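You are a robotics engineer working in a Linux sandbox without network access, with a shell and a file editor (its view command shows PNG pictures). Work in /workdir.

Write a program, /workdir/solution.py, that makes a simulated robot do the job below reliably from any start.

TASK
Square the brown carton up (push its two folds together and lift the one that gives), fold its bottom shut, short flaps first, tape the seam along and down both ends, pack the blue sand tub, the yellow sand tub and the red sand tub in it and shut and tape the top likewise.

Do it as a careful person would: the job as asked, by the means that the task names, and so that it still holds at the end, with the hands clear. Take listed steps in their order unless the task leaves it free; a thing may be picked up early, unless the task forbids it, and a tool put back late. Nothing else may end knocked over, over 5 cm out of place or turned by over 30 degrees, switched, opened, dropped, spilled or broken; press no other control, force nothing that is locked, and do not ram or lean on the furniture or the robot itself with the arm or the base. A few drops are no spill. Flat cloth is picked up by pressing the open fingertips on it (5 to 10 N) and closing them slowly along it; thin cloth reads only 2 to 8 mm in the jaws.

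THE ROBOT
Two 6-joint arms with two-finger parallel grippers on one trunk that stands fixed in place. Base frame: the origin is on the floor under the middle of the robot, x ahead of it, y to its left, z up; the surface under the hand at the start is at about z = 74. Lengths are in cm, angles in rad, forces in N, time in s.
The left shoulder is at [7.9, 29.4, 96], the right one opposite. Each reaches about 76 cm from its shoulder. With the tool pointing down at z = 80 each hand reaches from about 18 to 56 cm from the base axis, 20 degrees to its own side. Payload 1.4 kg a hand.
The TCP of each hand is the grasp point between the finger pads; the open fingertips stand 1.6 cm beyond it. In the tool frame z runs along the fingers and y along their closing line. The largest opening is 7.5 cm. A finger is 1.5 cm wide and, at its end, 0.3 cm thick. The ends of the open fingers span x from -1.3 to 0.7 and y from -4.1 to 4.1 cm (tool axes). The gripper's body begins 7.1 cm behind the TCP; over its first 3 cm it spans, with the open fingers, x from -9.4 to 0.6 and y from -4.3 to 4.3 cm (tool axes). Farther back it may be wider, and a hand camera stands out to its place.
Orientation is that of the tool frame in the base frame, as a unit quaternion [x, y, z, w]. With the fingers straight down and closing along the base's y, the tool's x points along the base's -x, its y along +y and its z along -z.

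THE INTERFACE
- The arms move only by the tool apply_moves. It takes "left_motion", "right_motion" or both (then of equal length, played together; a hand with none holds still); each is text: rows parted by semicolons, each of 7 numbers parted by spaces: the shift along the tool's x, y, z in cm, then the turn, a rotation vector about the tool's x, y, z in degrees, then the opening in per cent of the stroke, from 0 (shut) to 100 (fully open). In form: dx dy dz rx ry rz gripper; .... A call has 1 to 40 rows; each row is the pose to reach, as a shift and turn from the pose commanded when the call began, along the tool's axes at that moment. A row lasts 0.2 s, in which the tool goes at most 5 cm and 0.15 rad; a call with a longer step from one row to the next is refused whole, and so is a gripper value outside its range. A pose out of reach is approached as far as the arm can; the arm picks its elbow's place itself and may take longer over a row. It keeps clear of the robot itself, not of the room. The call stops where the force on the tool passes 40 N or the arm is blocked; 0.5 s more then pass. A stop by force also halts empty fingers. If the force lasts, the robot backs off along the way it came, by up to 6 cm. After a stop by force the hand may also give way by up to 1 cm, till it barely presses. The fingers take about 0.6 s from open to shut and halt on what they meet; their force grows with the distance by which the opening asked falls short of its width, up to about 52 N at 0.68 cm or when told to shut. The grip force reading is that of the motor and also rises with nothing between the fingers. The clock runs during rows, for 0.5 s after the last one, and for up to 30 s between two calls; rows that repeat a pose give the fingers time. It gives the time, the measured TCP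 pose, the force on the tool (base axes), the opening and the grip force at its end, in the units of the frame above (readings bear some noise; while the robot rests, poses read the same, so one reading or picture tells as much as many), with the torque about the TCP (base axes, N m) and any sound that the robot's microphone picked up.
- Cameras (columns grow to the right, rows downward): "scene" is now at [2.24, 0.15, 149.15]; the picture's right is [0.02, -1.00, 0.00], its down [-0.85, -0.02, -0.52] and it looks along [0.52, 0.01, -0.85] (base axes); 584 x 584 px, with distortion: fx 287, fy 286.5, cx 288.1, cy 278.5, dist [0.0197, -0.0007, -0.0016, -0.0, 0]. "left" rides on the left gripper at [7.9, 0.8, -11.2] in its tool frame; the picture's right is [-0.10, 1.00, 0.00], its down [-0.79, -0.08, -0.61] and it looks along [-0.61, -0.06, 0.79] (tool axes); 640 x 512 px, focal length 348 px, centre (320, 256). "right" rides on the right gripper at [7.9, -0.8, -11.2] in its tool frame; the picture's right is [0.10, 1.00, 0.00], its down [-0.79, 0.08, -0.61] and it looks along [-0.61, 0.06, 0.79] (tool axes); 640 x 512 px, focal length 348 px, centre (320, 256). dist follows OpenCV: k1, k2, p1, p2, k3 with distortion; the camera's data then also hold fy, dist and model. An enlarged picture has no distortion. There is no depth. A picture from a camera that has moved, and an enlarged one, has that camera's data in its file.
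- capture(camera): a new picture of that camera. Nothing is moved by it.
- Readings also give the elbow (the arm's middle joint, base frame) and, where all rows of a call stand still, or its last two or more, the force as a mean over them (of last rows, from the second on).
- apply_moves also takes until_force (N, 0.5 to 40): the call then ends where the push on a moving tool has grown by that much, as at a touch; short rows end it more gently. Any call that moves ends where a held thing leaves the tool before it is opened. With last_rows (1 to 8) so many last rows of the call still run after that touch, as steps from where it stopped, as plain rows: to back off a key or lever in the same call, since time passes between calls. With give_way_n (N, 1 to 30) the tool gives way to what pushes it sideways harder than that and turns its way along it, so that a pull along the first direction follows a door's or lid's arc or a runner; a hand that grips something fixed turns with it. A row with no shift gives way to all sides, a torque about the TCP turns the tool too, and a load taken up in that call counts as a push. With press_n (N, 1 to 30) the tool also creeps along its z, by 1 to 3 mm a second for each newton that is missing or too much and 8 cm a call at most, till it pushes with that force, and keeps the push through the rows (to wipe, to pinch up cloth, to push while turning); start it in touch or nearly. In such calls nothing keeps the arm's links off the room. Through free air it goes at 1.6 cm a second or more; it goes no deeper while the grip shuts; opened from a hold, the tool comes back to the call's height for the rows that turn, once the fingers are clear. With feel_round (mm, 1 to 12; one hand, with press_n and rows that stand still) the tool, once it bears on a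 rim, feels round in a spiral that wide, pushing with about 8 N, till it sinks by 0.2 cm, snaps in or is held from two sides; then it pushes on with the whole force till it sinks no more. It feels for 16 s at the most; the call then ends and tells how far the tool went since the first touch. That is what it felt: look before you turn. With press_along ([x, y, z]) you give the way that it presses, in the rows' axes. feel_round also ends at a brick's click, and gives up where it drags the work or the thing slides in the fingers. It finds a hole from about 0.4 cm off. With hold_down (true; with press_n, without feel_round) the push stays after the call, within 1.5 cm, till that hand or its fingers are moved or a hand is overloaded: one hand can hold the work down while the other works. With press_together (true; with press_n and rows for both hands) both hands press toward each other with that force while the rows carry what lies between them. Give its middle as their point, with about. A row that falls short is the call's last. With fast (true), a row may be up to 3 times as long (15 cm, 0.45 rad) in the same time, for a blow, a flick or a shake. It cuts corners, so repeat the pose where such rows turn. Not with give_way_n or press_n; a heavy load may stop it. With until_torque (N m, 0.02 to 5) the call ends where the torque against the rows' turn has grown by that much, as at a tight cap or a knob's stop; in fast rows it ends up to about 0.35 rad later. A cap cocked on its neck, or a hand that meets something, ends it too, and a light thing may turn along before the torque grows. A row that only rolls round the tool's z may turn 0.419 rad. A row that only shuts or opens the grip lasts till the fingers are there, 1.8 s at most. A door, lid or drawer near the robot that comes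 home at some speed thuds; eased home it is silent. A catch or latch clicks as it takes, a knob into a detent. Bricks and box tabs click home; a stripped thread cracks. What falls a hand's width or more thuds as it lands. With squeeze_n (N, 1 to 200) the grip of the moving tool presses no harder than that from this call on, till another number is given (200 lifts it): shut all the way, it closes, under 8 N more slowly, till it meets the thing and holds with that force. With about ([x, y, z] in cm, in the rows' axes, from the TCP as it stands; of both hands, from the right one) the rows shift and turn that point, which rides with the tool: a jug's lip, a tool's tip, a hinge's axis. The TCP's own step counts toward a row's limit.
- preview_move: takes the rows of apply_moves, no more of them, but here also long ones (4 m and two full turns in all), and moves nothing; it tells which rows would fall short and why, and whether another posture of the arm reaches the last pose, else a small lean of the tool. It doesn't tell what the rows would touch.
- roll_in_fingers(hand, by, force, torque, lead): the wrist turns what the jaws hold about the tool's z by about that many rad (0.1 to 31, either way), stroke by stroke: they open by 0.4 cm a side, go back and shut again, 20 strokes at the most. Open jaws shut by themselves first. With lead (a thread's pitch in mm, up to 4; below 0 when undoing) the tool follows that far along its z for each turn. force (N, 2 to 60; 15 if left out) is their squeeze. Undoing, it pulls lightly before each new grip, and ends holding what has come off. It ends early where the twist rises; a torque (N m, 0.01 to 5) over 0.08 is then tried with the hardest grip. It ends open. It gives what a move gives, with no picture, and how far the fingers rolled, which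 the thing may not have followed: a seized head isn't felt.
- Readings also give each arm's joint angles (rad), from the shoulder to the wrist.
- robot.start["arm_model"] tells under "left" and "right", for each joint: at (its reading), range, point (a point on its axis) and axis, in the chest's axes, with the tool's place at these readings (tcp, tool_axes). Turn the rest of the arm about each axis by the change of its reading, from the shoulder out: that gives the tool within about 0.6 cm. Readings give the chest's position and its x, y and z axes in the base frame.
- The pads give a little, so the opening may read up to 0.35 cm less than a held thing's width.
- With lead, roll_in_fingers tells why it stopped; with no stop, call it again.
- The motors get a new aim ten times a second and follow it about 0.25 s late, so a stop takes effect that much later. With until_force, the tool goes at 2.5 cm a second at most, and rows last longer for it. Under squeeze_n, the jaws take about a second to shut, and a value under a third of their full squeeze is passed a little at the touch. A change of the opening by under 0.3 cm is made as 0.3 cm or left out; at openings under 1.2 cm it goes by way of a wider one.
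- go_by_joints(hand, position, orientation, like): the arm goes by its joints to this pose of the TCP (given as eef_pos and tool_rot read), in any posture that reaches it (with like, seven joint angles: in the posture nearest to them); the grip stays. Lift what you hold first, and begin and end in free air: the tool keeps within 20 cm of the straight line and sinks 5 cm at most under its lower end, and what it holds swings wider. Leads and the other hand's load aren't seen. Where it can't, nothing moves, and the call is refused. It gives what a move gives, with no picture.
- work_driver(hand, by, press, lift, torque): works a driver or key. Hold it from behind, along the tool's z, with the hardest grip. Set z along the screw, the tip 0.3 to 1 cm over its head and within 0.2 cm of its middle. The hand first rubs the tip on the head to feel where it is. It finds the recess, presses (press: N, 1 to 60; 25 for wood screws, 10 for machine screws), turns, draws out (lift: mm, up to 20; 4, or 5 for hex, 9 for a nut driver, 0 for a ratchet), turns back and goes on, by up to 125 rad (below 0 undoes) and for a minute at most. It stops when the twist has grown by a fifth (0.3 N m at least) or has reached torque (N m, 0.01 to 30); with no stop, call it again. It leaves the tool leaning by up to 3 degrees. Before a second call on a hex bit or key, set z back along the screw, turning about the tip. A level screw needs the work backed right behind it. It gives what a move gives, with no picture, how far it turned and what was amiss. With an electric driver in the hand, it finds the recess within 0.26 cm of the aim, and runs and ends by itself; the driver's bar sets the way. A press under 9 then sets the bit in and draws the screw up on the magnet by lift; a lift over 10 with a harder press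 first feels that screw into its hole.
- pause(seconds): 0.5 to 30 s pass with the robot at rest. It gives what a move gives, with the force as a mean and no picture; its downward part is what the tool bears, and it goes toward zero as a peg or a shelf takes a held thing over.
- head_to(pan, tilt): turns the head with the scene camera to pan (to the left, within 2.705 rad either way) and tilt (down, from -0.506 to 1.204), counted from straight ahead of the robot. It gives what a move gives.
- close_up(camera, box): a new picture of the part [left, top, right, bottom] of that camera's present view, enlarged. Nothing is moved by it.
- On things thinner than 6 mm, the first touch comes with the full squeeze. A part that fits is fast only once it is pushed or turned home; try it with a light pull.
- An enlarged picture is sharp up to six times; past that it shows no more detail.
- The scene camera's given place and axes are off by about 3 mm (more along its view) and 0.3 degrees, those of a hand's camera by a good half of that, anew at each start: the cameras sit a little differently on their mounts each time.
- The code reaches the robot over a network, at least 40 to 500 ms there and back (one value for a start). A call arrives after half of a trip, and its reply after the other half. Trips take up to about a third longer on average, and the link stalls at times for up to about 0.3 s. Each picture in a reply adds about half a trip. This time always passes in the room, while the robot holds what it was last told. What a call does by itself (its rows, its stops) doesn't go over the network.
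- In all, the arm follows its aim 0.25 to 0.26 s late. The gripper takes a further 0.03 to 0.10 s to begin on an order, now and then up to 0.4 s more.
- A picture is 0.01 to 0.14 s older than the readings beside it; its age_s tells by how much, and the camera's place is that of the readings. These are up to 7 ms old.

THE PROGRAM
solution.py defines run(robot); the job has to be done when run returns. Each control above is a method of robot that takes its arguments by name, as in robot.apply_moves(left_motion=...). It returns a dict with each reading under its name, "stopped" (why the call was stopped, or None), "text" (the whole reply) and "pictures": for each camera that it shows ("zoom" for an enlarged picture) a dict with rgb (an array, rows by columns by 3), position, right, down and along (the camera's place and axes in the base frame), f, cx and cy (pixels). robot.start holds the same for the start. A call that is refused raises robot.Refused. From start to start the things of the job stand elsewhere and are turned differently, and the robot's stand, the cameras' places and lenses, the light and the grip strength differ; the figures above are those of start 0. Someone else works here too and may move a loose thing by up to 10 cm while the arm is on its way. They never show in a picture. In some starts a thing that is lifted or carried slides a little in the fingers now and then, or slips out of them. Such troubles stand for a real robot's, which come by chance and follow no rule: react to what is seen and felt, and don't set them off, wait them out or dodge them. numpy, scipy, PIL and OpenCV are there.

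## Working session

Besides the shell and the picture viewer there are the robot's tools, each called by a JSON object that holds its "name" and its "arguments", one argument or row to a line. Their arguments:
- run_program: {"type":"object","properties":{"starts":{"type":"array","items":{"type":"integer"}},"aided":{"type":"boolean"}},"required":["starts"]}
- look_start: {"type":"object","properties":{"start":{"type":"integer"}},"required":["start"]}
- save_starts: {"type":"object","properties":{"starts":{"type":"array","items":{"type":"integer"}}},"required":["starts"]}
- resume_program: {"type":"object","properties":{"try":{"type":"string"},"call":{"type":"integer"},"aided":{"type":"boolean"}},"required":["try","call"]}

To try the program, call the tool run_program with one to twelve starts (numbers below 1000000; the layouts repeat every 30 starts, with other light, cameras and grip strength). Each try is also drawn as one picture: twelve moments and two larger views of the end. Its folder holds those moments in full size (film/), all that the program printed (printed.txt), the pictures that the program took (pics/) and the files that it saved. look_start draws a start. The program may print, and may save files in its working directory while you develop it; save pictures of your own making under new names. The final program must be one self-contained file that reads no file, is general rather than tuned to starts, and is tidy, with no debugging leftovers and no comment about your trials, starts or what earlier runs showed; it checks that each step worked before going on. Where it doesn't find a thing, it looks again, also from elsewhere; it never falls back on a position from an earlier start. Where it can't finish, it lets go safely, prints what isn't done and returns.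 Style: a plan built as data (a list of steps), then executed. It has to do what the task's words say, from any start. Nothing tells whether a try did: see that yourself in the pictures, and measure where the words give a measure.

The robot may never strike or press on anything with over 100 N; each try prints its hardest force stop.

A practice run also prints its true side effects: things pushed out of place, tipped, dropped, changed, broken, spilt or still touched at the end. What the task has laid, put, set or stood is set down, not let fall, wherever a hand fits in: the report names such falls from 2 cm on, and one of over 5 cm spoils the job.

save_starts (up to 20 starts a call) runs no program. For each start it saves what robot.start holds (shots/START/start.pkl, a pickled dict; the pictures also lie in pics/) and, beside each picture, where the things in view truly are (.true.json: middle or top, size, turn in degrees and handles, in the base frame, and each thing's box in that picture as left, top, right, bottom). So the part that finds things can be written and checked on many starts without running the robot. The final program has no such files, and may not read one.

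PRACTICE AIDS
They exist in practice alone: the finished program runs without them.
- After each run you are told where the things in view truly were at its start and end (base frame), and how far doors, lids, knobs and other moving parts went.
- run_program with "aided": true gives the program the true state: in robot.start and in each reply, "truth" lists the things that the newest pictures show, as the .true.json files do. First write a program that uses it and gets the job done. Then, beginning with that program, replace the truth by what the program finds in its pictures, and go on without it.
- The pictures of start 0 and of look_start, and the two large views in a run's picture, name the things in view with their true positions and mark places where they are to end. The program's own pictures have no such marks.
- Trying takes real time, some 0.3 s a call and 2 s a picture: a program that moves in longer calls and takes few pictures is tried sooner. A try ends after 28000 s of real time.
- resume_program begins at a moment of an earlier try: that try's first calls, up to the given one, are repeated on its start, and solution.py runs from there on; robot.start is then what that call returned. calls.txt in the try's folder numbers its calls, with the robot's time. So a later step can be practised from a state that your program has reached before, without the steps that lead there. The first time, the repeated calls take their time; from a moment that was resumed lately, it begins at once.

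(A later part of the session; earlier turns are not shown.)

```bash
cd /workdir && cat src/a_base.py src/b_things.py
```

```text
"""Erect a flat carton, tape its bottom, pack three sand tubs, and tape its top.

Lengths are in cm, forces in N, and angles in degrees except for joint angles.
"""
import math
from collections import namedtuple
from functools import partial
from itertools import product, takewhile

import cv2
import numpy as np
from scipy import ndimage
from scipy.optimize import least_squares, minimize
from scipy.spatial.transform import Rotation

X, Y, Z = np.eye(3)
HANDS = ('left', 'right')
TABLE = 74.0
STROKE = 7.5


class Trouble(Exception):
    """A step could not be done, or did not have its effect."""


# ---------------------------------------------------------------- geometry

def vec(*values):
    return np.array(values, float)


def norm(v):
    return float(np.linalg.norm(v))


def unit(v):
    return np.asarray(v, float) / norm(v)


def cos(deg):
    return math.cos(math.radians(deg))


def sin(deg):
    return math.sin(math.radians(deg))


def toward(deg):
    return vec(cos(deg), sin(deg), 0)


def heading(v):
    return math.degrees(math.atan2(v[1], v[0]))


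def wrap(deg, period=360):
    return (deg + period / 2) % period - period / 2


def level(p, z):
    return vec(p[0], p[1], z)


def turn(axis, deg):
    return Rotation.from_rotvec(unit(axis) * math.radians(deg)).as_matrix()


def rotvec(R):
    return Rotation.from_matrix(R).as_rotvec()


def blend(R0, R1, t):
    return R0 @ Rotation.from_rotvec(t * rotvec(R0.T @ R1)).as_matrix()


def frame(z, y):
    """Tool axes with the fingers along z, closing as nearly as can be along y."""
    z = unit(z)
    y = unit(y - z * np.dot(y, z))
    return np.column_stack([np.cross(y, z), y, z])


def lean(azimuth, tilt=0.0, roll=0.0):
    """Tool axes with the fingers tilted from straight down toward an azimuth."""
    return turn(Z, azimuth) @ turn(Y, -tilt) @ np.diag([-1.0, 1.0, -1.0]) @ turn(Z, roll)


class Block(namedtuple('Block', 'centre yaw half')):
    """An upright box that the arms keep clear of when they travel."""

    def gap(self, balls):
        d = np.abs((balls[:, :3] - self.centre) @ turn(Z, self.yaw)) - self.half
        return np.linalg.norm(np.maximum(d, 0), axis=1) + np.minimum(d.max(1), 0) - balls[:, 3]


def ball_gap(a, b):
    return (np.linalg.norm(a[:, None, :3] - b[None, :, :3], axis=2) - a[:, None, 3] - b[None, :, 3]).min()


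# ---------------------------------------------------------------- arms

TCP = vec(0, 0, 0)
TIP, TIP_EDGE = vec(-0.3, 0, 1.6), vec(0.7, 0, 1.6)
WRIST = vec(-4.4, 0, -16.6)
STRAIGHT_ELBOW = 0.3
YIELD = 0.15
SLACK, SLACK_PER_NEWTON = 5.2, 0.36
JOINT_STIFFNESS = vec(80, 80, 80, 10, 10, 10)
FINGER_BALLS = np.array([[-0.3, 0, 0.5, 1.1], [-1.2, 0, -2, 1.6], [-2.8, 0, -5, 2.4]])
HAND_BALLS = np.array([[x, y, -8.8, 2.6] for x in (-7.2, -4.4, -1.6) for y in (-2.6, 2.6)]
                      + [[-4.4, 0, -12.5, 3.4], [*WRIST, 3.6], [2, 0, -12.5, 1.2], [5, 0, -12.5, 1.2], [8.2, 0, -12, 1.9]])

ROOMY = vec(0.2, 0.2, 0.55, 0.2, 0.2, 0.2)
UPPER_ARM = 7
BODY = Block(vec(0, 0, 75), 0, vec(14, 36, 22)), Block(vec(0, 0, 125), 0, vec(9, 9, 30))

Way = namedtuple('Way', 'p R grip force', defaults=(None, None, None, None))
Way.__doc__ = 'Where the working point goes, the tool axes, the opening (%) and the push; None keeps what it was.'
NO_PUSH = vec(0, 0, 0)


class Arm:
    """One arm: its kinematics, the error of its readings, and what it has been told."""

    def __init__(self, name, model, chest):
        self.name = name
        self.used = [i for i, axis in enumerate(model['axis']) if norm(axis) > 0.5]
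        self.q0 = np.array(model['at'])[self.used]
        self.low, self.high = np.array(model['range'])[self.used].T
        self.low[2] = STRAIGHT_ELBOW
        self.points = np.array(model['point'])[self.used] + chest
        self.axes = np.array([unit(model['axis'][i]) for i in self.used])
        self.skews = [np.cross(np.eye(3), axis) for axis in self.axes]
        self.p0 = np.array(model['tcp']) + chest
        self.R0 = Rotation.from_matrix(np.array(model['tool_axes']).T).as_matrix()
        self.dq, self.dp = np.zeros(6), np.zeros(3)
        self.point = TIP
        self.release()
        self.q = self.width = self.command = self.aim = self.grip = self.camera = None
        self.force = self.last_push = NO_PUSH
        self.adrift, self.slack = False, SLACK

    def take(self, weight, weight_at, balls, put_back):
        """Note what the hand now holds, and how that can be set down safely."""
        self.weight, self.weight_at, self.held, self.put_back = weight, weight_at, balls, put_back

    def release(self):
        self.take(0.0, TCP, np.zeros((0, 4)), None)

    def chain(self, q):
        """The tool's pose, and each joint's point and axis, as the robot reckons them."""
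        R, shift, points, axes = np.eye(3), np.zeros(3), [], []
        for K, axis, p, d in zip(self.skews, self.axes, self.points, q - self.q0):
            points.append(R @ p + shift)
            axes.append(R @ axis)
            step = np.eye(3) + math.sin(d) * K + (1 - math.cos(d)) * K @ K
            shift = shift + R @ (p - step @ p)
            R = R @ step
        return R @ self.p0 + shift, R @ self.R0, np.array(points), np.array(axes)

    def fk(self, q):
        p, R = self.chain(q + self.dq)[:2]
        return p + self.dp, R

    def ik(self, p, R, q, true=True):
        """Joint angles for a TCP pose, and their margin to the limits (below 0: out of reach)."""
        dq, dp = (self.dq, self.dp) if true else (0, 0)
        for _ in range(40):
            p1, R1, points, axes = self.chain(q + dq)
            error = np.r_[(p - dp - p1) / 20, rotvec(R @ R1.T)]
            if np.abs(error).max() < 1e-4:
                break
            J = np.vstack([np.cross(axes, p1 - points).T / 20, axes.T])
            step = np.linalg.solve(J.T @ J + 1e-4 * np.eye(6), J.T @ error)
            q = np.clip(q + step * min(1, 0.4 / np.abs(step).max()), self.low, self.high)
        miss = np.abs(error).max()
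        return q, (min((q - self.low).min(), (self.high - q).min()) if miss < 3e-3 else -miss)

    def solve(self, p, R):
        wrist = p + R @ WRIST - self.points[0]
        swing = self.axes[0][2] * math.atan2(wrist[1], wrist[0])
        seeds = [self.q] + [vec(swing, *rest, 1.57, roll) for roll in (0, -1.5, 1.5)
                            for rest in ((0.5, 1.6, 0.5), (0.3, 2.2, -0.8))]
        best = None
        for seed in seeds:
            best = max(filter(None, (best, self.ik(p, R, seed))), key=lambda found: found[1])
            if best[1] > 0:
                break
        return best

    def closest(self, p, R, q):
        """Joint angles for a TCP pose. Near the joints' limits the working point keeps its place, and the tool turns a little."""
        q, margin = self.ik(p, R, q)
        low, high = self.low + (0.03, 0.03, 0.12, 0.03, 0.03, 0.03), self.high - 0.03
        if margin > 0 and (low < q).all() and (q < high).all():
            return q

        def misses(q):
            p1, R1 = self.fk(q)
            return np.r_[p1 - p + (R1 - R) @ self.point, 5 * rotvec(R1 @ R.T)]

        fit = least_squares(misses, np.clip(q, low + 1e-6, high - 1e-6), bounds=(low, high))
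        dev_closest(self, p, fit)  #DEV
        if norm(fit.fun) > 1.25:
            raise Trouble('the %s hand cannot reach its place' % self.name)
        return fit.x

    def ease(self, ways):
        """How well all these ways are within reach: the least margin to a joint's limit, as far as that matters."""
        return min(0.2, *(self.solve(way.p - way.R @ self.point, way.R)[1] for way in ways))

    def sag(self, q, force):
        """How far the soft joints yield while the tool carries its load and pushes with this force."""
        p, R, points, axes = self.chain(q + self.dq)
        torque = np.cross(p + R @ self.point - points, -force) + np.cross(p + R @ self.weight_at - points, -self.weight * Z)
        return (torque * axes).sum(1) / 100 / JOINT_STIFFNESS

    def command_for(self, q, force):
        """The pose to command for a push. A hand that lags too far behind counts as blocked, so the push may be lessened."""
        place = self.fk(q)[0]
        for share in np.linspace(1, 0.3, 15):
            p, R = self.chain(np.clip(q - self.sag(q, share * force), self.low + 0.01, self.high - 0.01))[:2]
            if norm(p - place) < self.slack + SLACK_PER_NEWTON * norm(share * force + self.weight * Z):
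                break
        DEV.setdefault('share', {})[self.name] = share if force.any() else 1  #DEV
        return p, R

    def balls(self, q, grip=None):
        """Spheres (x, y, z, radius) that cover the arm and what it holds."""
        p, R, points, axes = self.chain(q + self.dq)
        spread = vec(0, (self.grip if grip is None else grip) / 200 * STROKE, 0, 0)
        tool = np.vstack([FINGER_BALLS + spread, FINGER_BALLS - spread, HAND_BALLS, self.held])
        wrist, along = p + R @ WRIST, unit(points[3] - points[2])
        across = np.cross(axes[2], along)
        knee = points[2] + 6 * along + 5.5 * across * np.sign(across[2])
        parts = [np.c_[p + tool[:, :3] @ R.T, tool[:, 3]],
                 [[*(wrist + 6.3 * unit(points[4] - wrist)), 3.7], [*points[2], 6], [*(wrist + points[3]) / 2, 3.8]],
                 np.c_[np.linspace(knee, points[3], 7), np.full(7, 3.9)],
                 np.c_[np.linspace(points[1], points[2], UPPER_ARM), np.full(UPPER_ARM, 3.9)]]
        return np.vstack(parts) + np.r_[self.dp, 0]

    def reckon_aim(self):
        """Work out from the command where the hand has been sent."""
        q = self.ik(*self.command, self.q, true=False)[0]
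        self.aim = self.fk(q + self.sag(q, self.force))

    def settle(self):
        """At the start and after a stop, the arm is commanded to where it stood, which is about where it stands."""
        self.command, self.force, self.adrift = self.command_for(self.q, NO_PUSH), NO_PUSH, True
        self.reckon_aim()

    def at(self):
        """Where the working point is."""
        p, R = self.fk(self.q)
        return p + R @ self.point

    def goal(self):
        """Where the working point has been sent."""
        return self.aim[0] + self.aim[1] @ self.point

    def way(self):
        """The waypoint to which the hand has been sent."""
        return Way(self.goal(), self.aim[1], self.grip, self.force)


# ---------------------------------------------------------------- pictures

class View:
    """A picture with its camera."""

    def __init__(self, picture):
        self.rgb = np.asarray(picture['rgb'])
        self.p = np.array(picture['position'], float)
        self.R = np.array([picture['right'], picture['down'], picture['along']], float)
        self.K = np.array([[picture['f'], 0, picture['cx']], [0, picture.get('fy', picture['f']), picture['cy']], [0, 0, 1]], float)
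        self.dist = np.array(picture.get('dist', np.zeros(5)), float)

    def pixel(self, points):
        c = (np.asarray(points, float) - self.p) @ self.R.T
        depth = np.maximum(c[..., 2], 0.5)
        x, y = c[..., 0] / depth, c[..., 1] / depth
        if self.dist.any():
            k1, k2, p1, p2, k3 = self.dist
            r2 = x * x + y * y
            gain = 1 + r2 * (k1 + r2 * (k2 + r2 * k3))
            x, y = x * gain + 2 * p1 * x * y + p2 * (r2 + 2 * x * x), y * gain + p1 * (r2 + 2 * y * y) + 2 * p2 * x * y
        return np.stack([self.K[0, 0] * x + self.K[0, 2], self.K[1, 1] * y + self.K[1, 2]], -1)

    def ray(self, pixels):
        pixels = np.asarray(pixels, float)
        flat = cv2.undistortPoints(pixels.reshape(-1, 1, 2), self.K, self.dist).reshape(-1, 2)
        return (np.c_[flat, np.ones(len(flat))] @ self.R).reshape(pixels.shape[:-1] + (3,))

    def on_level(self, pixels, z):
        d = self.ray(pixels)
        return self.p + d * ((z - self.p[2]) / d[..., 2])[..., None]

    def sample(self, image, points):
        """An image's values where a grid of points is seen."""
        pixels = self.pixel(points).astype(np.float32)
        return cv2.remap(image, pixels[..., 0], pixels[..., 1], cv2.INTER_LINEAR)

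    def scale(self, point):
        """Pixels per cm at a point."""
        return self.K[0, 0] / np.maximum((np.asarray(point) - self.p) @ self.R[2], 1)


# ---------------------------------------------------------------- the robot

class Rig:
    """Moves the arms in true coordinates, with pushes, and takes pictures."""

    def __init__(self, robot):
        self.robot = robot
        start = robot.start
        start = dev_start(start)  #DEV
        chest = np.array(start['chest position'], float)
        self.arms = {hand: Arm(hand, start['arm_model'][hand], chest) for hand in HANDS}
        self.left, self.right = self.arms.values()
        self.blocks = {}
        self.scene = self.head = None
        self.sounds = ''
        self.read(start)
        for arm in self.arms.values():
            arm.grip = min(100.0, arm.width / STROKE * 100)
            arm.settle()
            view, (p, R) = View(start['pictures'][arm.name]), arm.command
            arm.camera = (view.p - p) @ R, view.R @ R

    def read(self, reply):
        dev_read(self, reply)  #DEV
        self.sounds += ''.join(line for line in reply.get('text', '').split('\n') if line.startswith('heard:'))
        for hand, arm in self.arms.items():
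            if hand + '_eef_pos' in reply:
                pose = np.array(reply[hand + '_eef_pos'], float), Rotation.from_quat(reply[hand + '_tool_rot']).as_matrix()
                arm.q = arm.ik(*pose, np.array(reply[hand + '_joint angles'])[arm.used], true=False)[0]
                arm.width = reply[hand + '_width']
        return reply

    def heard(self):
        sounds, self.sounds = self.sounds, ''
        return sounds

    def move(self, left=None, right=None, step=3.0, swing=0.11, hold=0, restarts=2):
        """Take one or both hands through waypoints, by so many cm and rad a row at most."""
        ways = {self.arms[hand]: [w] if isinstance(w, Way) else w for hand, w in zip(HANDS, (left, right)) if w is not None}
        last = {arm: arm.way() for arm in ways}
        rows = {arm: [] for arm in ways}
        for k in range(max(map(len, ways.values()))):
            ahead = {arm: Way(*(old if new is None else new for old, new in zip(last[arm], w[min(k, len(w) - 1)])))
                     for arm, w in ways.items()}
            count = max(self.row_count(arm, last[arm], ahead[arm], step, swing) for arm in ways)
            for arm in ways:
                a, b = last[arm], ahead[arm]
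                rows[arm] += [Way(a.p + (b.p - a.p) * t, blend(a.R, b.R, t), b.grip, a.force + (b.force - a.force) * t)
                              for t in np.arange(1, count + 1) / count]
            last = ahead
        self.play({arm: r + r[-1:] * hold for arm, r in rows.items()}, restarts)

    def follow(self, only=1, **ways):
        """Take hands through waypoints, making up at each for how far the soft arms fell short (only along some axes)."""
        extras = {hand: np.zeros(3) for hand in ways}
        DEV['quiet'] = 1  #DEV
        for row in zip(*ways.values()):
            self.move(step=1, **{hand: way._replace(p=way.p + extras[hand]) for hand, way in zip(ways, row)})
            dev_follow(self, ways, row, extras)  #DEV
            for hand, way in zip(ways, row):
                extra = extras[hand] + 0.8 * only * (way.p - self.arms[hand].at())
                extras[hand] = extra / max(1, norm(extra) / 3)
        DEV['quiet'] = 0  #DEV

    def feel(self, arm, place):
        """From just above a surface, lower a hand by a slowly growing push, and return the height at which it bears."""
        for _ in range(5):
            self.move(**{arm.name: [Way(place, force=-push * Z) for push in np.linspace(0, 7, 11)]}, step=0.6)
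            sunk, place = (place - arm.at())[2], level(place, arm.at()[2])
            if sunk < 0.5:
                return place[2] + YIELD
        raise Trouble('there is nothing under the %s hand' % arm.name)

    @staticmethod
    def row_count(arm, a, b, step, swing):
        push = norm(b.force - a.force)
        shift = max(norm(b.p - a.p) / step, norm(b.p - a.p - (b.R - a.R) @ arm.point) / 3.5)
        return max(1, math.ceil(max(shift + push / 2, norm(rotvec(a.R.T @ b.R)) / swing + push / 4) - 1e-6))

    @staticmethod
    def commands(arm, rows):
        """Each row with the pose that has to be commanded for it."""
        q, out = arm.q, []
        for row in rows:
            q = arm.closest(row.p - row.R @ arm.point, row.R, q)
            dev_row(arm, q, min((q - arm.low).min(), (arm.high - q).min()))  #DEV
            out.append((row, arm.command_for(q, row.force)))
        return out

    @staticmethod
    def divided(plans):
        """Split any row whose command is too far from the one before it."""
        out = {arm: [(None, arm.command)] for arm in plans}
        for rows in zip(*plans.values()):
            jumps = [(arm, row, *out[arm][-1][1], *command) for arm, (row, command) in zip(plans, rows)]
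            count = 1 + int(max(max(norm(p - p0) / 4.9, norm(rotvec(R0.T @ R)) / 0.147) for _, _, p0, R0, p, R in jumps))
            for arm, row, p0, R0, p, R in jumps:
                out[arm] += [(row, (p0 + (p - p0) * t, blend(R0, R, t))) for t in np.arange(1, count + 1) / count]
        return {arm: plan[1:] for arm, plan in out.items()}

    def send(self, plans):
        """Make one call of these rows."""
        motion = {}
        for arm, plan in plans.items():
            p0, R0 = arm.command
            motion[arm.name + '_motion'] = ';'.join(
                ' '.join('%.3f' % v for v in (*(R0.T @ (p - p0)), *np.degrees(rotvec(R0.T @ R)), row.grip))
                for row, (p, R) in plan)
        try:
            reply = self.read(self.robot.apply_moves(**motion))
        except self.robot.Refused as refusal:
            raise Trouble('a move was refused: %s' % refusal) from None
        for arm, plan in plans.items():
            row, arm.command = plan[-1]
            arm.aim, arm.grip, arm.force = (row.p - row.R @ arm.point, row.R), row.grip, row.force
            arm.last_push = row.force
        dev_moved(self, plans, reply)  #DEV
        return reply

    def play(self, rows, restarts):
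        """Run through the rows. Where a hand counts as blocked though it is in its place, it goes on with a lighter push."""
        plans = self.divided({arm: self.commands(arm, ways) for arm, ways in rows.items()})
        count = max(map(len, plans.values()))
        for first in range(0, count, 40):
            reply = self.send({arm: plan[first:first + 40] for arm, plan in plans.items()})
            if reply['stopped'] or 'out of reach' in reply['text']:
                break
        else:
            return
        last = min(first + 40, count) - 1
        rest = {hand: [row for row, _ in plans[arm][last:]] if arm in plans else arm.way() for hand, arm in self.arms.items()}
        astray = max(norm(arm.at() - arm.goal()) - 0.35 * norm(arm.force) for arm in plans)
        for arm in self.arms.values() if reply['stopped'] else plans:
            arm.settle()
        if not ('blocked' in (reply['stopped'] or '') and restarts and astray < 3):
            raise Trouble('a move was stopped: %s' % (reply['stopped'] or 'out of reach'))
        for arm in plans:
            arm.slack = max(arm.slack - 0.6, SLACK - 1.2)
        self.move(**rest, step=1.5, restarts=restarts - 1)

    def clearance(self, arm, q, other, grip=None):
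        balls = arm.balls(q, grip)
        return min(ball_gap(balls, other) - 1, *(block.gap(balls).min() for block in self.blocks.values()),
                   *(block.gap(balls[:-UPPER_ARM]).min() for block in BODY))

    def route(self, arm, end, grip):
        """Joint waypoints from where the arm is to the end, clear of the blocks and of the robot itself."""
        start = arm.closest(*arm.aim, arm.q)
        other = next(a.balls(a.q) for a in self.arms.values() if a is not arm)
        ends = [(arm.fk(q)[0], self.clearance(arm, q, other, grip)) for q in (start, end)]

        def steps(a, b):
            return list(np.linspace(a, b, 2 + int(np.abs((b - a) * (3, 3, 2.5, 1.5, 1.2, 1)).max() / 0.16))[1:])

        def is_clear(q):
            p = arm.fk(q)[0]
            need = min([3.5] + [gap - 0.4 + 0.3 * max(0, norm(p - at) - 2) for at, gap in ends])
            return self.clearance(arm, q, other, grip) > need

        def grow(paths, target):
            path = min(paths, key=lambda path: norm(path[-1] - target))
            whole = steps(path[-1], target)
            free = list(takewhile(is_clear, whole))
            paths.append(path + free)
            return len(free) == len(whole)

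        chance = np.random.default_rng(0)
        trees = [[start]], [[end]]
        for k in range(500):
            if grow(trees[k % 2], trees[1 - k % 2][-1][-1]):
                break
            bend = chance.normal(0, min(0.2 + k / 100, 0.8), 6) * (0.7, 1, 1, 1, 0.7, 0.3)
            grow(trees[k % 2], np.clip(start + chance.uniform() * (end - start) + bend, arm.low + 0.2, arm.high - ROOMY))
        else:
            log('NO WAY', np.round(start, 2), np.round(end, 2), [(f1(p), round(g, 1)) for p, g in ends])  #DEV
            raise Trouble('there is no free way for the %s hand' % arm.name)
        path = trees[0][-1] + trees[1][-1][-2::-1]
        for _ in range(40 if k else 0):
            i, j = sorted(chance.integers(len(path), size=2))
            cut = steps(path[i], path[j])
            if len(cut) < j - i and all(map(is_clear, cut)):
                path[i + 1:j + 1] = cut
        return path

    def travel(self, arm, way):
        """Take one hand through free air to a waypoint."""
        p = way.p - way.R @ arm.point
        end = arm.closest(p, way.R, arm.solve(p, way.R)[0])
        grip = arm.grip if way.grip is None else way.grip
        poses = [arm.fk(q) for q in self.route(arm, end, grip)]
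        self.move(**{arm.name: [Way(p + R @ arm.point, R, grip, NO_PUSH) for p, R in poses]}, step=4.2, swing=0.135)
        if arm.adrift:
            self.renew_command(arm)

    def renew_command(self, arm):
        """Rows only shift the last command. A move by joints sets it outright, so that it is known exactly again."""
        p, R = arm.command
        try:
            reply = self.robot.go_by_joints(hand=arm.name, position=p.tolist(), orientation=Rotation.from_matrix(R).as_quat().tolist(),
                                            like=np.insert(arm.q, 2, 0).tolist())
        except self.robot.Refused:
            log('   RENEW refused')  #DEV
            return
        arm.adrift = bool(self.read(reply)['stopped'])
        log('   RENEW', arm.name, f1(arm.at() - arm.goal()), reply['stopped'] or '')  #DEV

    def wait(self, seconds):
        self.read(self.robot.pause(seconds=seconds))

    def look(self, camera='scene'):
        view = View(self.read(self.robot.capture(camera=camera))['pictures'][camera])
        if camera == 'scene':
            self.scene = view
        else:
            arm = self.arms[camera]
            p, R = arm.fk(arm.q)
            view.p, view.R = p + R @ arm.camera[0], arm.camera[1] @ R.T
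        return view

    def face(self, pan, tilt):
        if self.head != (pan, tilt):
            self.head = pan, tilt
            self.read(self.robot.head_to(pan=pan, tilt=tilt))
            self.look()

    def zoom(self, point, radius):
        """An enlarged picture of the scene within so many cm of a point."""
        height, width = self.scene.rgb.shape[:2]
        half = min(radius * self.scene.scale(point), min(height, width) / 2 - 1)
        u, v = np.clip(self.scene.pixel(point), half, (width - half, height - half))
        reply = self.robot.close_up(camera='scene', box=[int(u - half), int(v - half), int(u + half), int(v + half)])
        return View(self.read(reply)['pictures']['zoom'])


# ---------------------------------------------------------------- the things

HALF_LENGTH, HALF_WIDTH, HALF_HEIGHT, FLAP, BOARD = 11.0, 7.5, 5.05, 7.5, 0.35
END, SIDE = HALF_LENGTH + BOARD, HALF_WIDTH + BOARD

COLOURS = ('blue', 'yellow', 'red')
TUB_RADIUS, TUB_HEIGHT, TRAY_FLOOR = 2.6, 4.2, 0.4


class Box(namedtuple('Box', 'centre yaw')):
    """The squared carton. s runs along its seam to the left, n across it away from the robot."""

    @property
    def s(self):
        return toward(self.yaw)

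    @property
    def n(self):
        return toward(self.yaw - 90)

    @property
    def rim(self):
        return self.centre + HALF_HEIGHT * Z

    def block(self, above, near=SIDE, far=SIDE):
        """The room that it takes, with flaps that stand so high above its rim."""
        top = self.rim[2] + above
        return Block(level(self.centre + (far - near) / 2 * self.n, (top + TABLE) / 2), self.yaw,
                     vec(END, (near + far) / 2, (top - TABLE) / 2))


Gun = namedtuple('Gun', 'hub yaw')
Gun.__doc__ = "The tape gun lying on its side: the middle of its roll, and the heading from its handle to its head."

# Places on the gun, from the middle of its roll: toward its head, to its left, and up.
HANDLE = vec(-10.5, -2.6, -0.3)
ROLLER = vec(10.3, -6.0, 0)
GUN_MIDDLE = vec(-1, -1, 0)
GUN_WEIGHT = 4.5
GUN_HEIGHT = TABLE + 2.9
ROLLER_RADIUS = 1.2
GUN_BALLS = np.array([[3.9 * cos(a), 3.9 * sin(a), z, 1.8] for a in range(0, 360, 36) for z in (-1.4, 1.4)] + [[0, 0, 0, 3.4]]
                     + [[f, -2.6, 0, 1.7] for f in (-8, -11, -14, -17.5)] + [[*ROLLER, 2.7], [6.5, -4, 0, 2.8]])


def gun_block(gun):
    return Block(level(gun.hub + turn(Z, gun.yaw) @ vec(-3.8, -0.95, 0), GUN_HEIGHT), gun.yaw, vec(15.4, 6.4, 2.9))
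```

```bash
cd /workdir && cat src/c_see.py src/c_true.py
```

```text
# ---------------------------------------------------------------- seeing

def cuboid(centre, half, axes=np.eye(3)):
    return centre + np.array(list(product((-1, 1), repeat=3))) * half @ axes


def cylinder(centre, radius, height):
    return np.array([centre + radius * toward(a) + z * Z for a in range(0, 360, 15) for z in (-height / 2, height / 2)])


def paint(canvas, pixels):
    cv2.fillConvexPoly(canvas, cv2.convexHull(np.round(pixels * 16).astype(np.int32)), 255, cv2.LINE_8, 4)


def paint_balls(canvas, view, balls, corner=(0, 0)):
    balls = balls[(balls[:, :3] - view.p) @ view.R[2] > 10]
    for pixel, radius in zip(view.pixel(balls[:, :3]) - corner, balls[:, 3] * view.scale(balls[:, :3])):
        cv2.circle(canvas, (int(pixel[0]), int(pixel[1])), int(radius), 255, -1)


def silhouette(view, parts, balls=()):
    canvas = np.zeros(view.rgb.shape[:2], np.uint8)
    for part in parts:
        paint(canvas, view.pixel(part))
    for some in balls:
        paint_balls(canvas, view, some)
    return canvas


def log_colour(view):
    return np.log(cv2.GaussianBlur(view.rgb.astype(np.float32), (0, 0), 0.8) + 4)


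def table_colour(view):
    """The table is the coolest colour in front of the robot; all others are judged against it, whatever the light."""
    samples = view.sample(log_colour(view), np.array([[(x, y, TABLE) for x in range(42, 66, 2) for y in range(-45, 25, 2)]]))[0]
    return np.median(samples[np.argsort(samples[:, 0] - samples[:, 2])[:len(samples) * 3 // 10]], 0)


class Colours:
    """What each pixel of a picture seems to show."""

    def __init__(self, view, table):
        r, g, b = np.moveaxis(log_colour(view) - table, 2, 0)
        self.light = (r + g) / 2
        self.red = r - g > 0.85
        self.reddish = self.red | (r - g > 0.4) & (g - b < 0.6 * (r - g))
        self.yellowish = (g - b > 0.55) & (r - g < 0.48 * (g - b))
        self.yellow = self.yellowish & (r - g < 0.34 * (g - b))
        self.blue = b - g > 0.4
        self.bluish = b - g > 0.15
        self.brown = (r - b > 0.42) & ~self.red & ~self.yellowish
        self.orange = self.brown & (r - b > 1.05) & (r - g > 0.4) & (self.light > -0.9)
        self.table = (np.abs(r - b) < 0.3) & (self.light > -0.35)
        self.dark = (r - b < 0.42) & (self.light < -0.35)


def evidence_within(view, evidence, parts):
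    """Evidence is 1 where a thing seems to be, -1 where it is not, and 0 where that cannot be told."""
    inside = silhouette(view, parts)
    return cv2.mean(evidence, inside)[0] * cv2.countNonZero(inside)


def outline_misfit(view, evidence, parts):
    return 1 - evidence_within(view, evidence, parts) / (np.maximum(evidence, 0).sum() + 1)


def fit_outline(view, evidence, shape, guesses, steps, penalty=lambda x: 0):
    """The values for which the convex parts of shape(values) cover most of the evidence, and the share that does not fit."""
    total = np.maximum(evidence, 0).sum() + 1

    def misfit(x):
        return 1 - evidence_within(view, evidence, shape(x)) / total + penalty(x)

    def descend(x, size, rounds):
        simplex = np.vstack([x, x + size * np.diag(steps)])
        return minimize(misfit, x, method='Nelder-Mead', options=dict(initial_simplex=simplex, maxfev=rounds * len(x), xatol=0.03, fatol=1e-4))

    best = min((descend(x, 1.5, 25) for x in sorted(guesses, key=misfit)[:3]), key=lambda fit: fit.fun)
    for size in (-1, 0.4):
        best = descend(best.x, size, 45)
    return best.x, best.fun


def evidence_of(mask, hidden):
    return np.where(hidden, 0, np.where(mask, 1, -1)).astype(np.float32)


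def plan_view(view, image, z, x_range, y_range, cell=0.25):
    """An image laid out on a level plane, and the place of each of its cells."""
    x, y = np.meshgrid(np.arange(*x_range, cell), np.arange(*y_range, cell), indexing='ij')
    places = np.stack([x, y, np.full_like(x, z)], -1)
    return view.sample(image.astype(np.float32), places), places


def largest_patch(mask, least=1):
    labels, count = ndimage.label(ndimage.binary_opening(mask, iterations=least))
    if not count:
        raise Trouble('nothing of the colour sought is in view')
    return labels == 1 + np.bincount(labels.ravel())[1:].argmax()


# The carton's stances: which way its long walls' width and its open end point, and how high its middle is.
FLAT, LYING, LYING_TAPED, BOTTOM_UP, UPRIGHT = 'flat', 'lying', 'lying with its bottom shut', 'bottom up', 'upright'
SKEWS = {FLAT: 2, LYING: 90, LYING_TAPED: 90, BOTTOM_UP: 90, UPRIGHT: 90}
NEAR, FAR, LEFT, RIGHT = range(4)


def carton_axes(stance, x, y, yaw, skew):
    """The carton's middle, and the directions of its long walls, of its short walls and toward its working end."""
    s, n = toward(yaw), toward(yaw - 90)
    if stance in (BOTTOM_UP, UPRIGHT):
        return vec(x, y, TABLE + HALF_HEIGHT + (FLAP + 0.1 if stance == BOTTOM_UP else BOARD)), s, sin(skew) * n - cos(skew) * s, Z
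    across = sin(skew) * Z - cos(skew) * s
    return vec(x, y, TABLE + BOARD) + HALF_WIDTH * across, s, across, -n


def carton_flaps(middle, s, across, up, angles):
    """The corners of the near, far, left and right flap at one end: two at the crease, then two at the free edge."""
    over, beside = unit(across - s * (across @ s)), unit(s - across * (across @ s))
    long = [(side * HALF_WIDTH * across, -side * over, 10.7 * s, HALF_HEIGHT) for side in (-1, 1)]
    short = [(side * HALF_LENGTH * s, -side * beside, 7.2 * across, HALF_HEIGHT - BOARD) for side in (1, -1)]
    flaps = []
    for (wall, inward, half, height), angle in zip(long + short, angles):
        crease = middle + wall - BOARD / 2 * inward + height * up
        edge = crease + FLAP * (cos(angle) * up + sin(angle) * inward)
        flaps.append(np.array([crease - half, crease + half, edge + half, edge - half]))
    return flaps


def carton_shape(stance, values):
    """Values: x, y, yaw, the angle between long and short walls, and the angles of the four flaps at the working end."""
    middle, s, across, up = carton_axes(stance, *values[:4])
    walls = cuboid(middle, (END, SIDE, HALF_HEIGHT), np.array([s, across, up])) if stance != FLAT else \
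        cuboid(middle, (HALF_LENGTH + HALF_WIDTH, 0.55, HALF_HEIGHT), np.array([s, Z, up]))
    parts = [walls] + carton_flaps(middle, s, across, up, values[4:])
    if stance in (FLAT, LYING, BOTTOM_UP):
        parts += carton_flaps(middle, s, across, -up, (0, 0, 0, 0))
    return parts


def in_sight(eye, points, sheets):
    """Which points no sheet hides; a sheet is a parallelogram."""
    free = np.ones(len(points), bool)
    for a, b, _, d in sheets:
        normal = np.cross(b - a, d - a)
        share = (a - eye) @ normal / ((points - eye) @ normal + 1e-9)
        place = (eye + share[:, None] * (points - eye) - a) @ np.linalg.pinv(np.array([b - a, d - a]))
        free &= (share > 0.995) | (np.abs(place - 0.5).max(1) > 0.5)
    return free


def flap_angles(view, light, evidence, stance, values, which):
    """The angles at which the flaps' free edges lie best on edges in the picture."""
    slope = np.dstack([cv2.Sobel(light, cv2.CV_32F, *order) for order in ((1, 0), (0, 1))]) * (evidence != 0)[..., None]
    axes = carton_axes(stance, *values[:4])
    walls = [np.array([a, b, b - 10 * axes[3], a - 10 * axes[3]]) for a, b, _, _ in carton_flaps(*axes, values[4:])]
    along = np.linspace(0.1, 0.97, 24)[:, None]

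    def merit(angles, k):
        flaps = carton_flaps(*axes, angles)
        a, b, c, d = flaps.pop(k)
        total = 0
        for begin, end in ((a, d), (b, c), (d, c)):
            points = begin + along * (end - begin)
            way = unit(np.diff(view.pixel([begin, end]), axis=0)[0])
            aside = np.cross(unit(end - begin), unit(begin - view.p))
            band = points + np.array([-0.15, 0, 0.15])[:, None, None] * unit(aside)
            strength = np.minimum(np.abs(view.sample(slope, band) @ (-way[1], way[0])).max(0) / 0.3, 1)
            astray = view.sample(evidence, band).max(0) < -0.9
            total += np.mean((strength - 0.35 - 2 * astray) * in_sight(view.p, points, walls + flaps))
        return total + evidence_within(view, evidence, carton_shape(stance, np.r_[values[:4], angles])) / view.scale(axes[0]) ** 2 / 15

    angles = np.array(values[4:], float)
    for k in which + which[:-1]:
        options = np.tile(angles, (32, 1))
        options[:, k] = np.linspace(-32, 92, 32)
        angles = max(options, key=partial(merit, k=k))
    return angles


def tub_shape(lid):
    """A tub's lid and its body."""
    return [cylinder(lid - 0.45 * Z, TUB_RADIUS, 0.9), cylinder(lid - TUB_HEIGHT / 2 * Z, TUB_RADIUS - 0.15, TUB_HEIGHT)]


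def gun_shape(hub, axes):
    """The roll and the handle of a gun with these axes (columns: toward its head, to its left, up)."""
    return [hub + part @ axes.T for part in (cylinder(vec(0, 0, 0.1), 5.33, 5), cuboid(vec(-12.3, -2.6, 0), (6.6, 1.1, 1.05)))]


def head_shape(hub, axes):
    """The roll, and the tape that runs from it round the roller."""
    strand = np.vstack([cylinder(ROLLER, ROLLER_RADIUS, 4.8), cuboid(vec(4.5, 0.5, 0), (0.1, 0.1, 2.4))])
    return [gun_shape(hub, axes)[0], hub + strand @ axes.T]


# ---------------------------------------------------------------- finding out where the hands truly are

def finger(side, sections):
    return np.array([(x, side * (STROKE / 2 + 0.15 + y), z) for z, back, thick in sections for x in (back, 0.7) for y in (0, thick)])


def landmarks(arm):
    """In tool axes: the hand camera's case and the two open fingertips, and the parts that they grow out of."""
    middle, axes = arm.camera[0] - 1.2 * arm.camera[1][2], arm.camera[1]
    marks = [cuboid(middle, 1.1, axes)] + [finger(side, ((1.6, -0.4, 0.15), (-1.4, -3.7, 1))) for side in (1, -1)]
    stems = [np.vstack([cuboid(middle, 0.6), cuboid(vec(-2, 0, -12.5), 0.7)])]
    return marks, stems + [finger(side, ((-1.2, -3.5, 1), (-5.5, -9, 2.2))) for side in (1, -1)]


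def outline_filter(view, arm, q, which):
    """A filter that answers to a landmark's dark outline on a light ground, its corner in the picture, and the share in sight."""
    p, R = arm.fk(q)
    marks, stems = ([view.pixel(p + part @ R.T) for part in parts] for parts in landmarks(arm))
    mark, scale = marks.pop(which), view.scale(p)
    corner = np.floor(mark.min(0) - 0.7 * scale).astype(int)
    body, rest = np.zeros((2, *np.ceil(mark.max(0) + 0.7 * scale - corner).astype(int)[::-1]), np.uint8)
    paint(body, mark - corner)
    for other in marks + stems:
        paint(rest, other - corner)
    paint_balls(rest, view, np.delete(arm.balls(q), [0, 1, 2, 3, 4, 5, 14, 15, 16], 0) * (1, 1, 1, 0.9), corner)
    whole = cv2.GaussianBlur(body.astype(np.float32), (0, 0), 0.15 * scale) - body
    seen = whole * (cv2.GaussianBlur(rest, (0, 0), 0.1 * scale) < 30)
    outer, inner = np.maximum(seen, 0), np.maximum(-seen, 0)
    return outer / (outer.sum() + 1) - inner / (inner.sum() + 1), corner, np.abs(seen).sum() / np.abs(whole).sum()


def find_landmark(view, light, arm, q, which, reach):
    """The pixel at which a landmark's middle is seen, within reach of where it is expected, or None."""
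    pattern, corner, share = outline_filter(view, arm, q, which)
    p, R = arm.fk(q)
    span = int(reach * view.scale(p)) + 2
    size = np.array(pattern.shape[::-1]) + 2 * span
    window = cv2.getRectSubPix(np.clip(light, -0.9, -0.15), tuple(size.tolist()), tuple((corner - span + (size - 1) / 2).tolist()))
    contrast = cv2.GaussianBlur(cv2.matchTemplate(window, pattern, cv2.TM_CCORR), (0, 0), 1)
    if share < 0.5 or contrast.max() < 0.2:
        return None
    shift = np.array(cv2.minMaxLoc(contrast)[3]) - span
    return view.pixel(p + R @ landmarks(arm)[0][which].mean(0)) + shift


ERROR_SPREAD = np.r_[np.radians([1, 1, 1, 4, 4, 4]), 2, 2, 2, 0.25, 0.25, 0.25]


def fit_arm(arm, shots, touches):
    """Fit the errors of the joint readings to pictures (view, lightness, joint angles) and to touches (joint angles, height).

    Returns how many of the landmarks agree with the fit.
    """
    middles = [mark.mean(0) for mark in landmarks(arm)[0]]
    errors = np.zeros(12)

    def misses(x, sightings):
        arm.dq, arm.dp = x[:6], x[6:9]
        poses = [arm.fk(q) for _, _, q in shots]
        return np.array([(shots[k][0].pixel(poses[k][0] + poses[k][1] @ (middles[which] + x[9:] * (which == 0))) - pixel)
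                         / shots[k][0].scale(poses[k][0]) for k, which, pixel in sightings]).reshape(-1, 2)

    def residuals(x, sightings, noise):
        seen = misses(x, sightings).ravel() / noise
        felt = [(lowest_point(arm, q) - z) / noise * 2 for q, z in touches]
        return np.r_[seen, felt, 0.7 * x / ERROR_SPREAD]

    arm.dq, arm.dp = errors[:6], errors[6:9]
    for reach, marks, noise in ((4, [0], 0.8), (2, [0, 1, 2], 0.4), (0.8, [0, 1, 2], 0.2)):
        found = [(k, which, find_landmark(view, light, arm, q, which, reach)) for k, (view, light, q) in enumerate(shots) for which in marks]
        found = [sighting for sighting in found if sighting[2] is not None]
        errors = least_squares(residuals, errors, loss='soft_l1', x_scale=ERROR_SPREAD, args=(found, noise)).x
        apart = np.linalg.norm(misses(errors, found), axis=1)
    log('   CAL', arm.name, np.round(np.degrees(errors[:6]), 1), np.round(errors[6:], 2), ' '.join('%d.%d:%.2f' % (k, w, a) for (k, w, _), a in zip(found, apart)), [round(lowest_point(arm, q) - z, 2) for q, z in touches])  #DEV
    return int((apart < 0.4).sum())


def lowest_point(arm, q):
    p, R = arm.fk(q)
    return min((p + R @ vec(x, y, 1.6))[2] for x in (-0.4, 0.7) for y in (-0.25, 0.25))
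```

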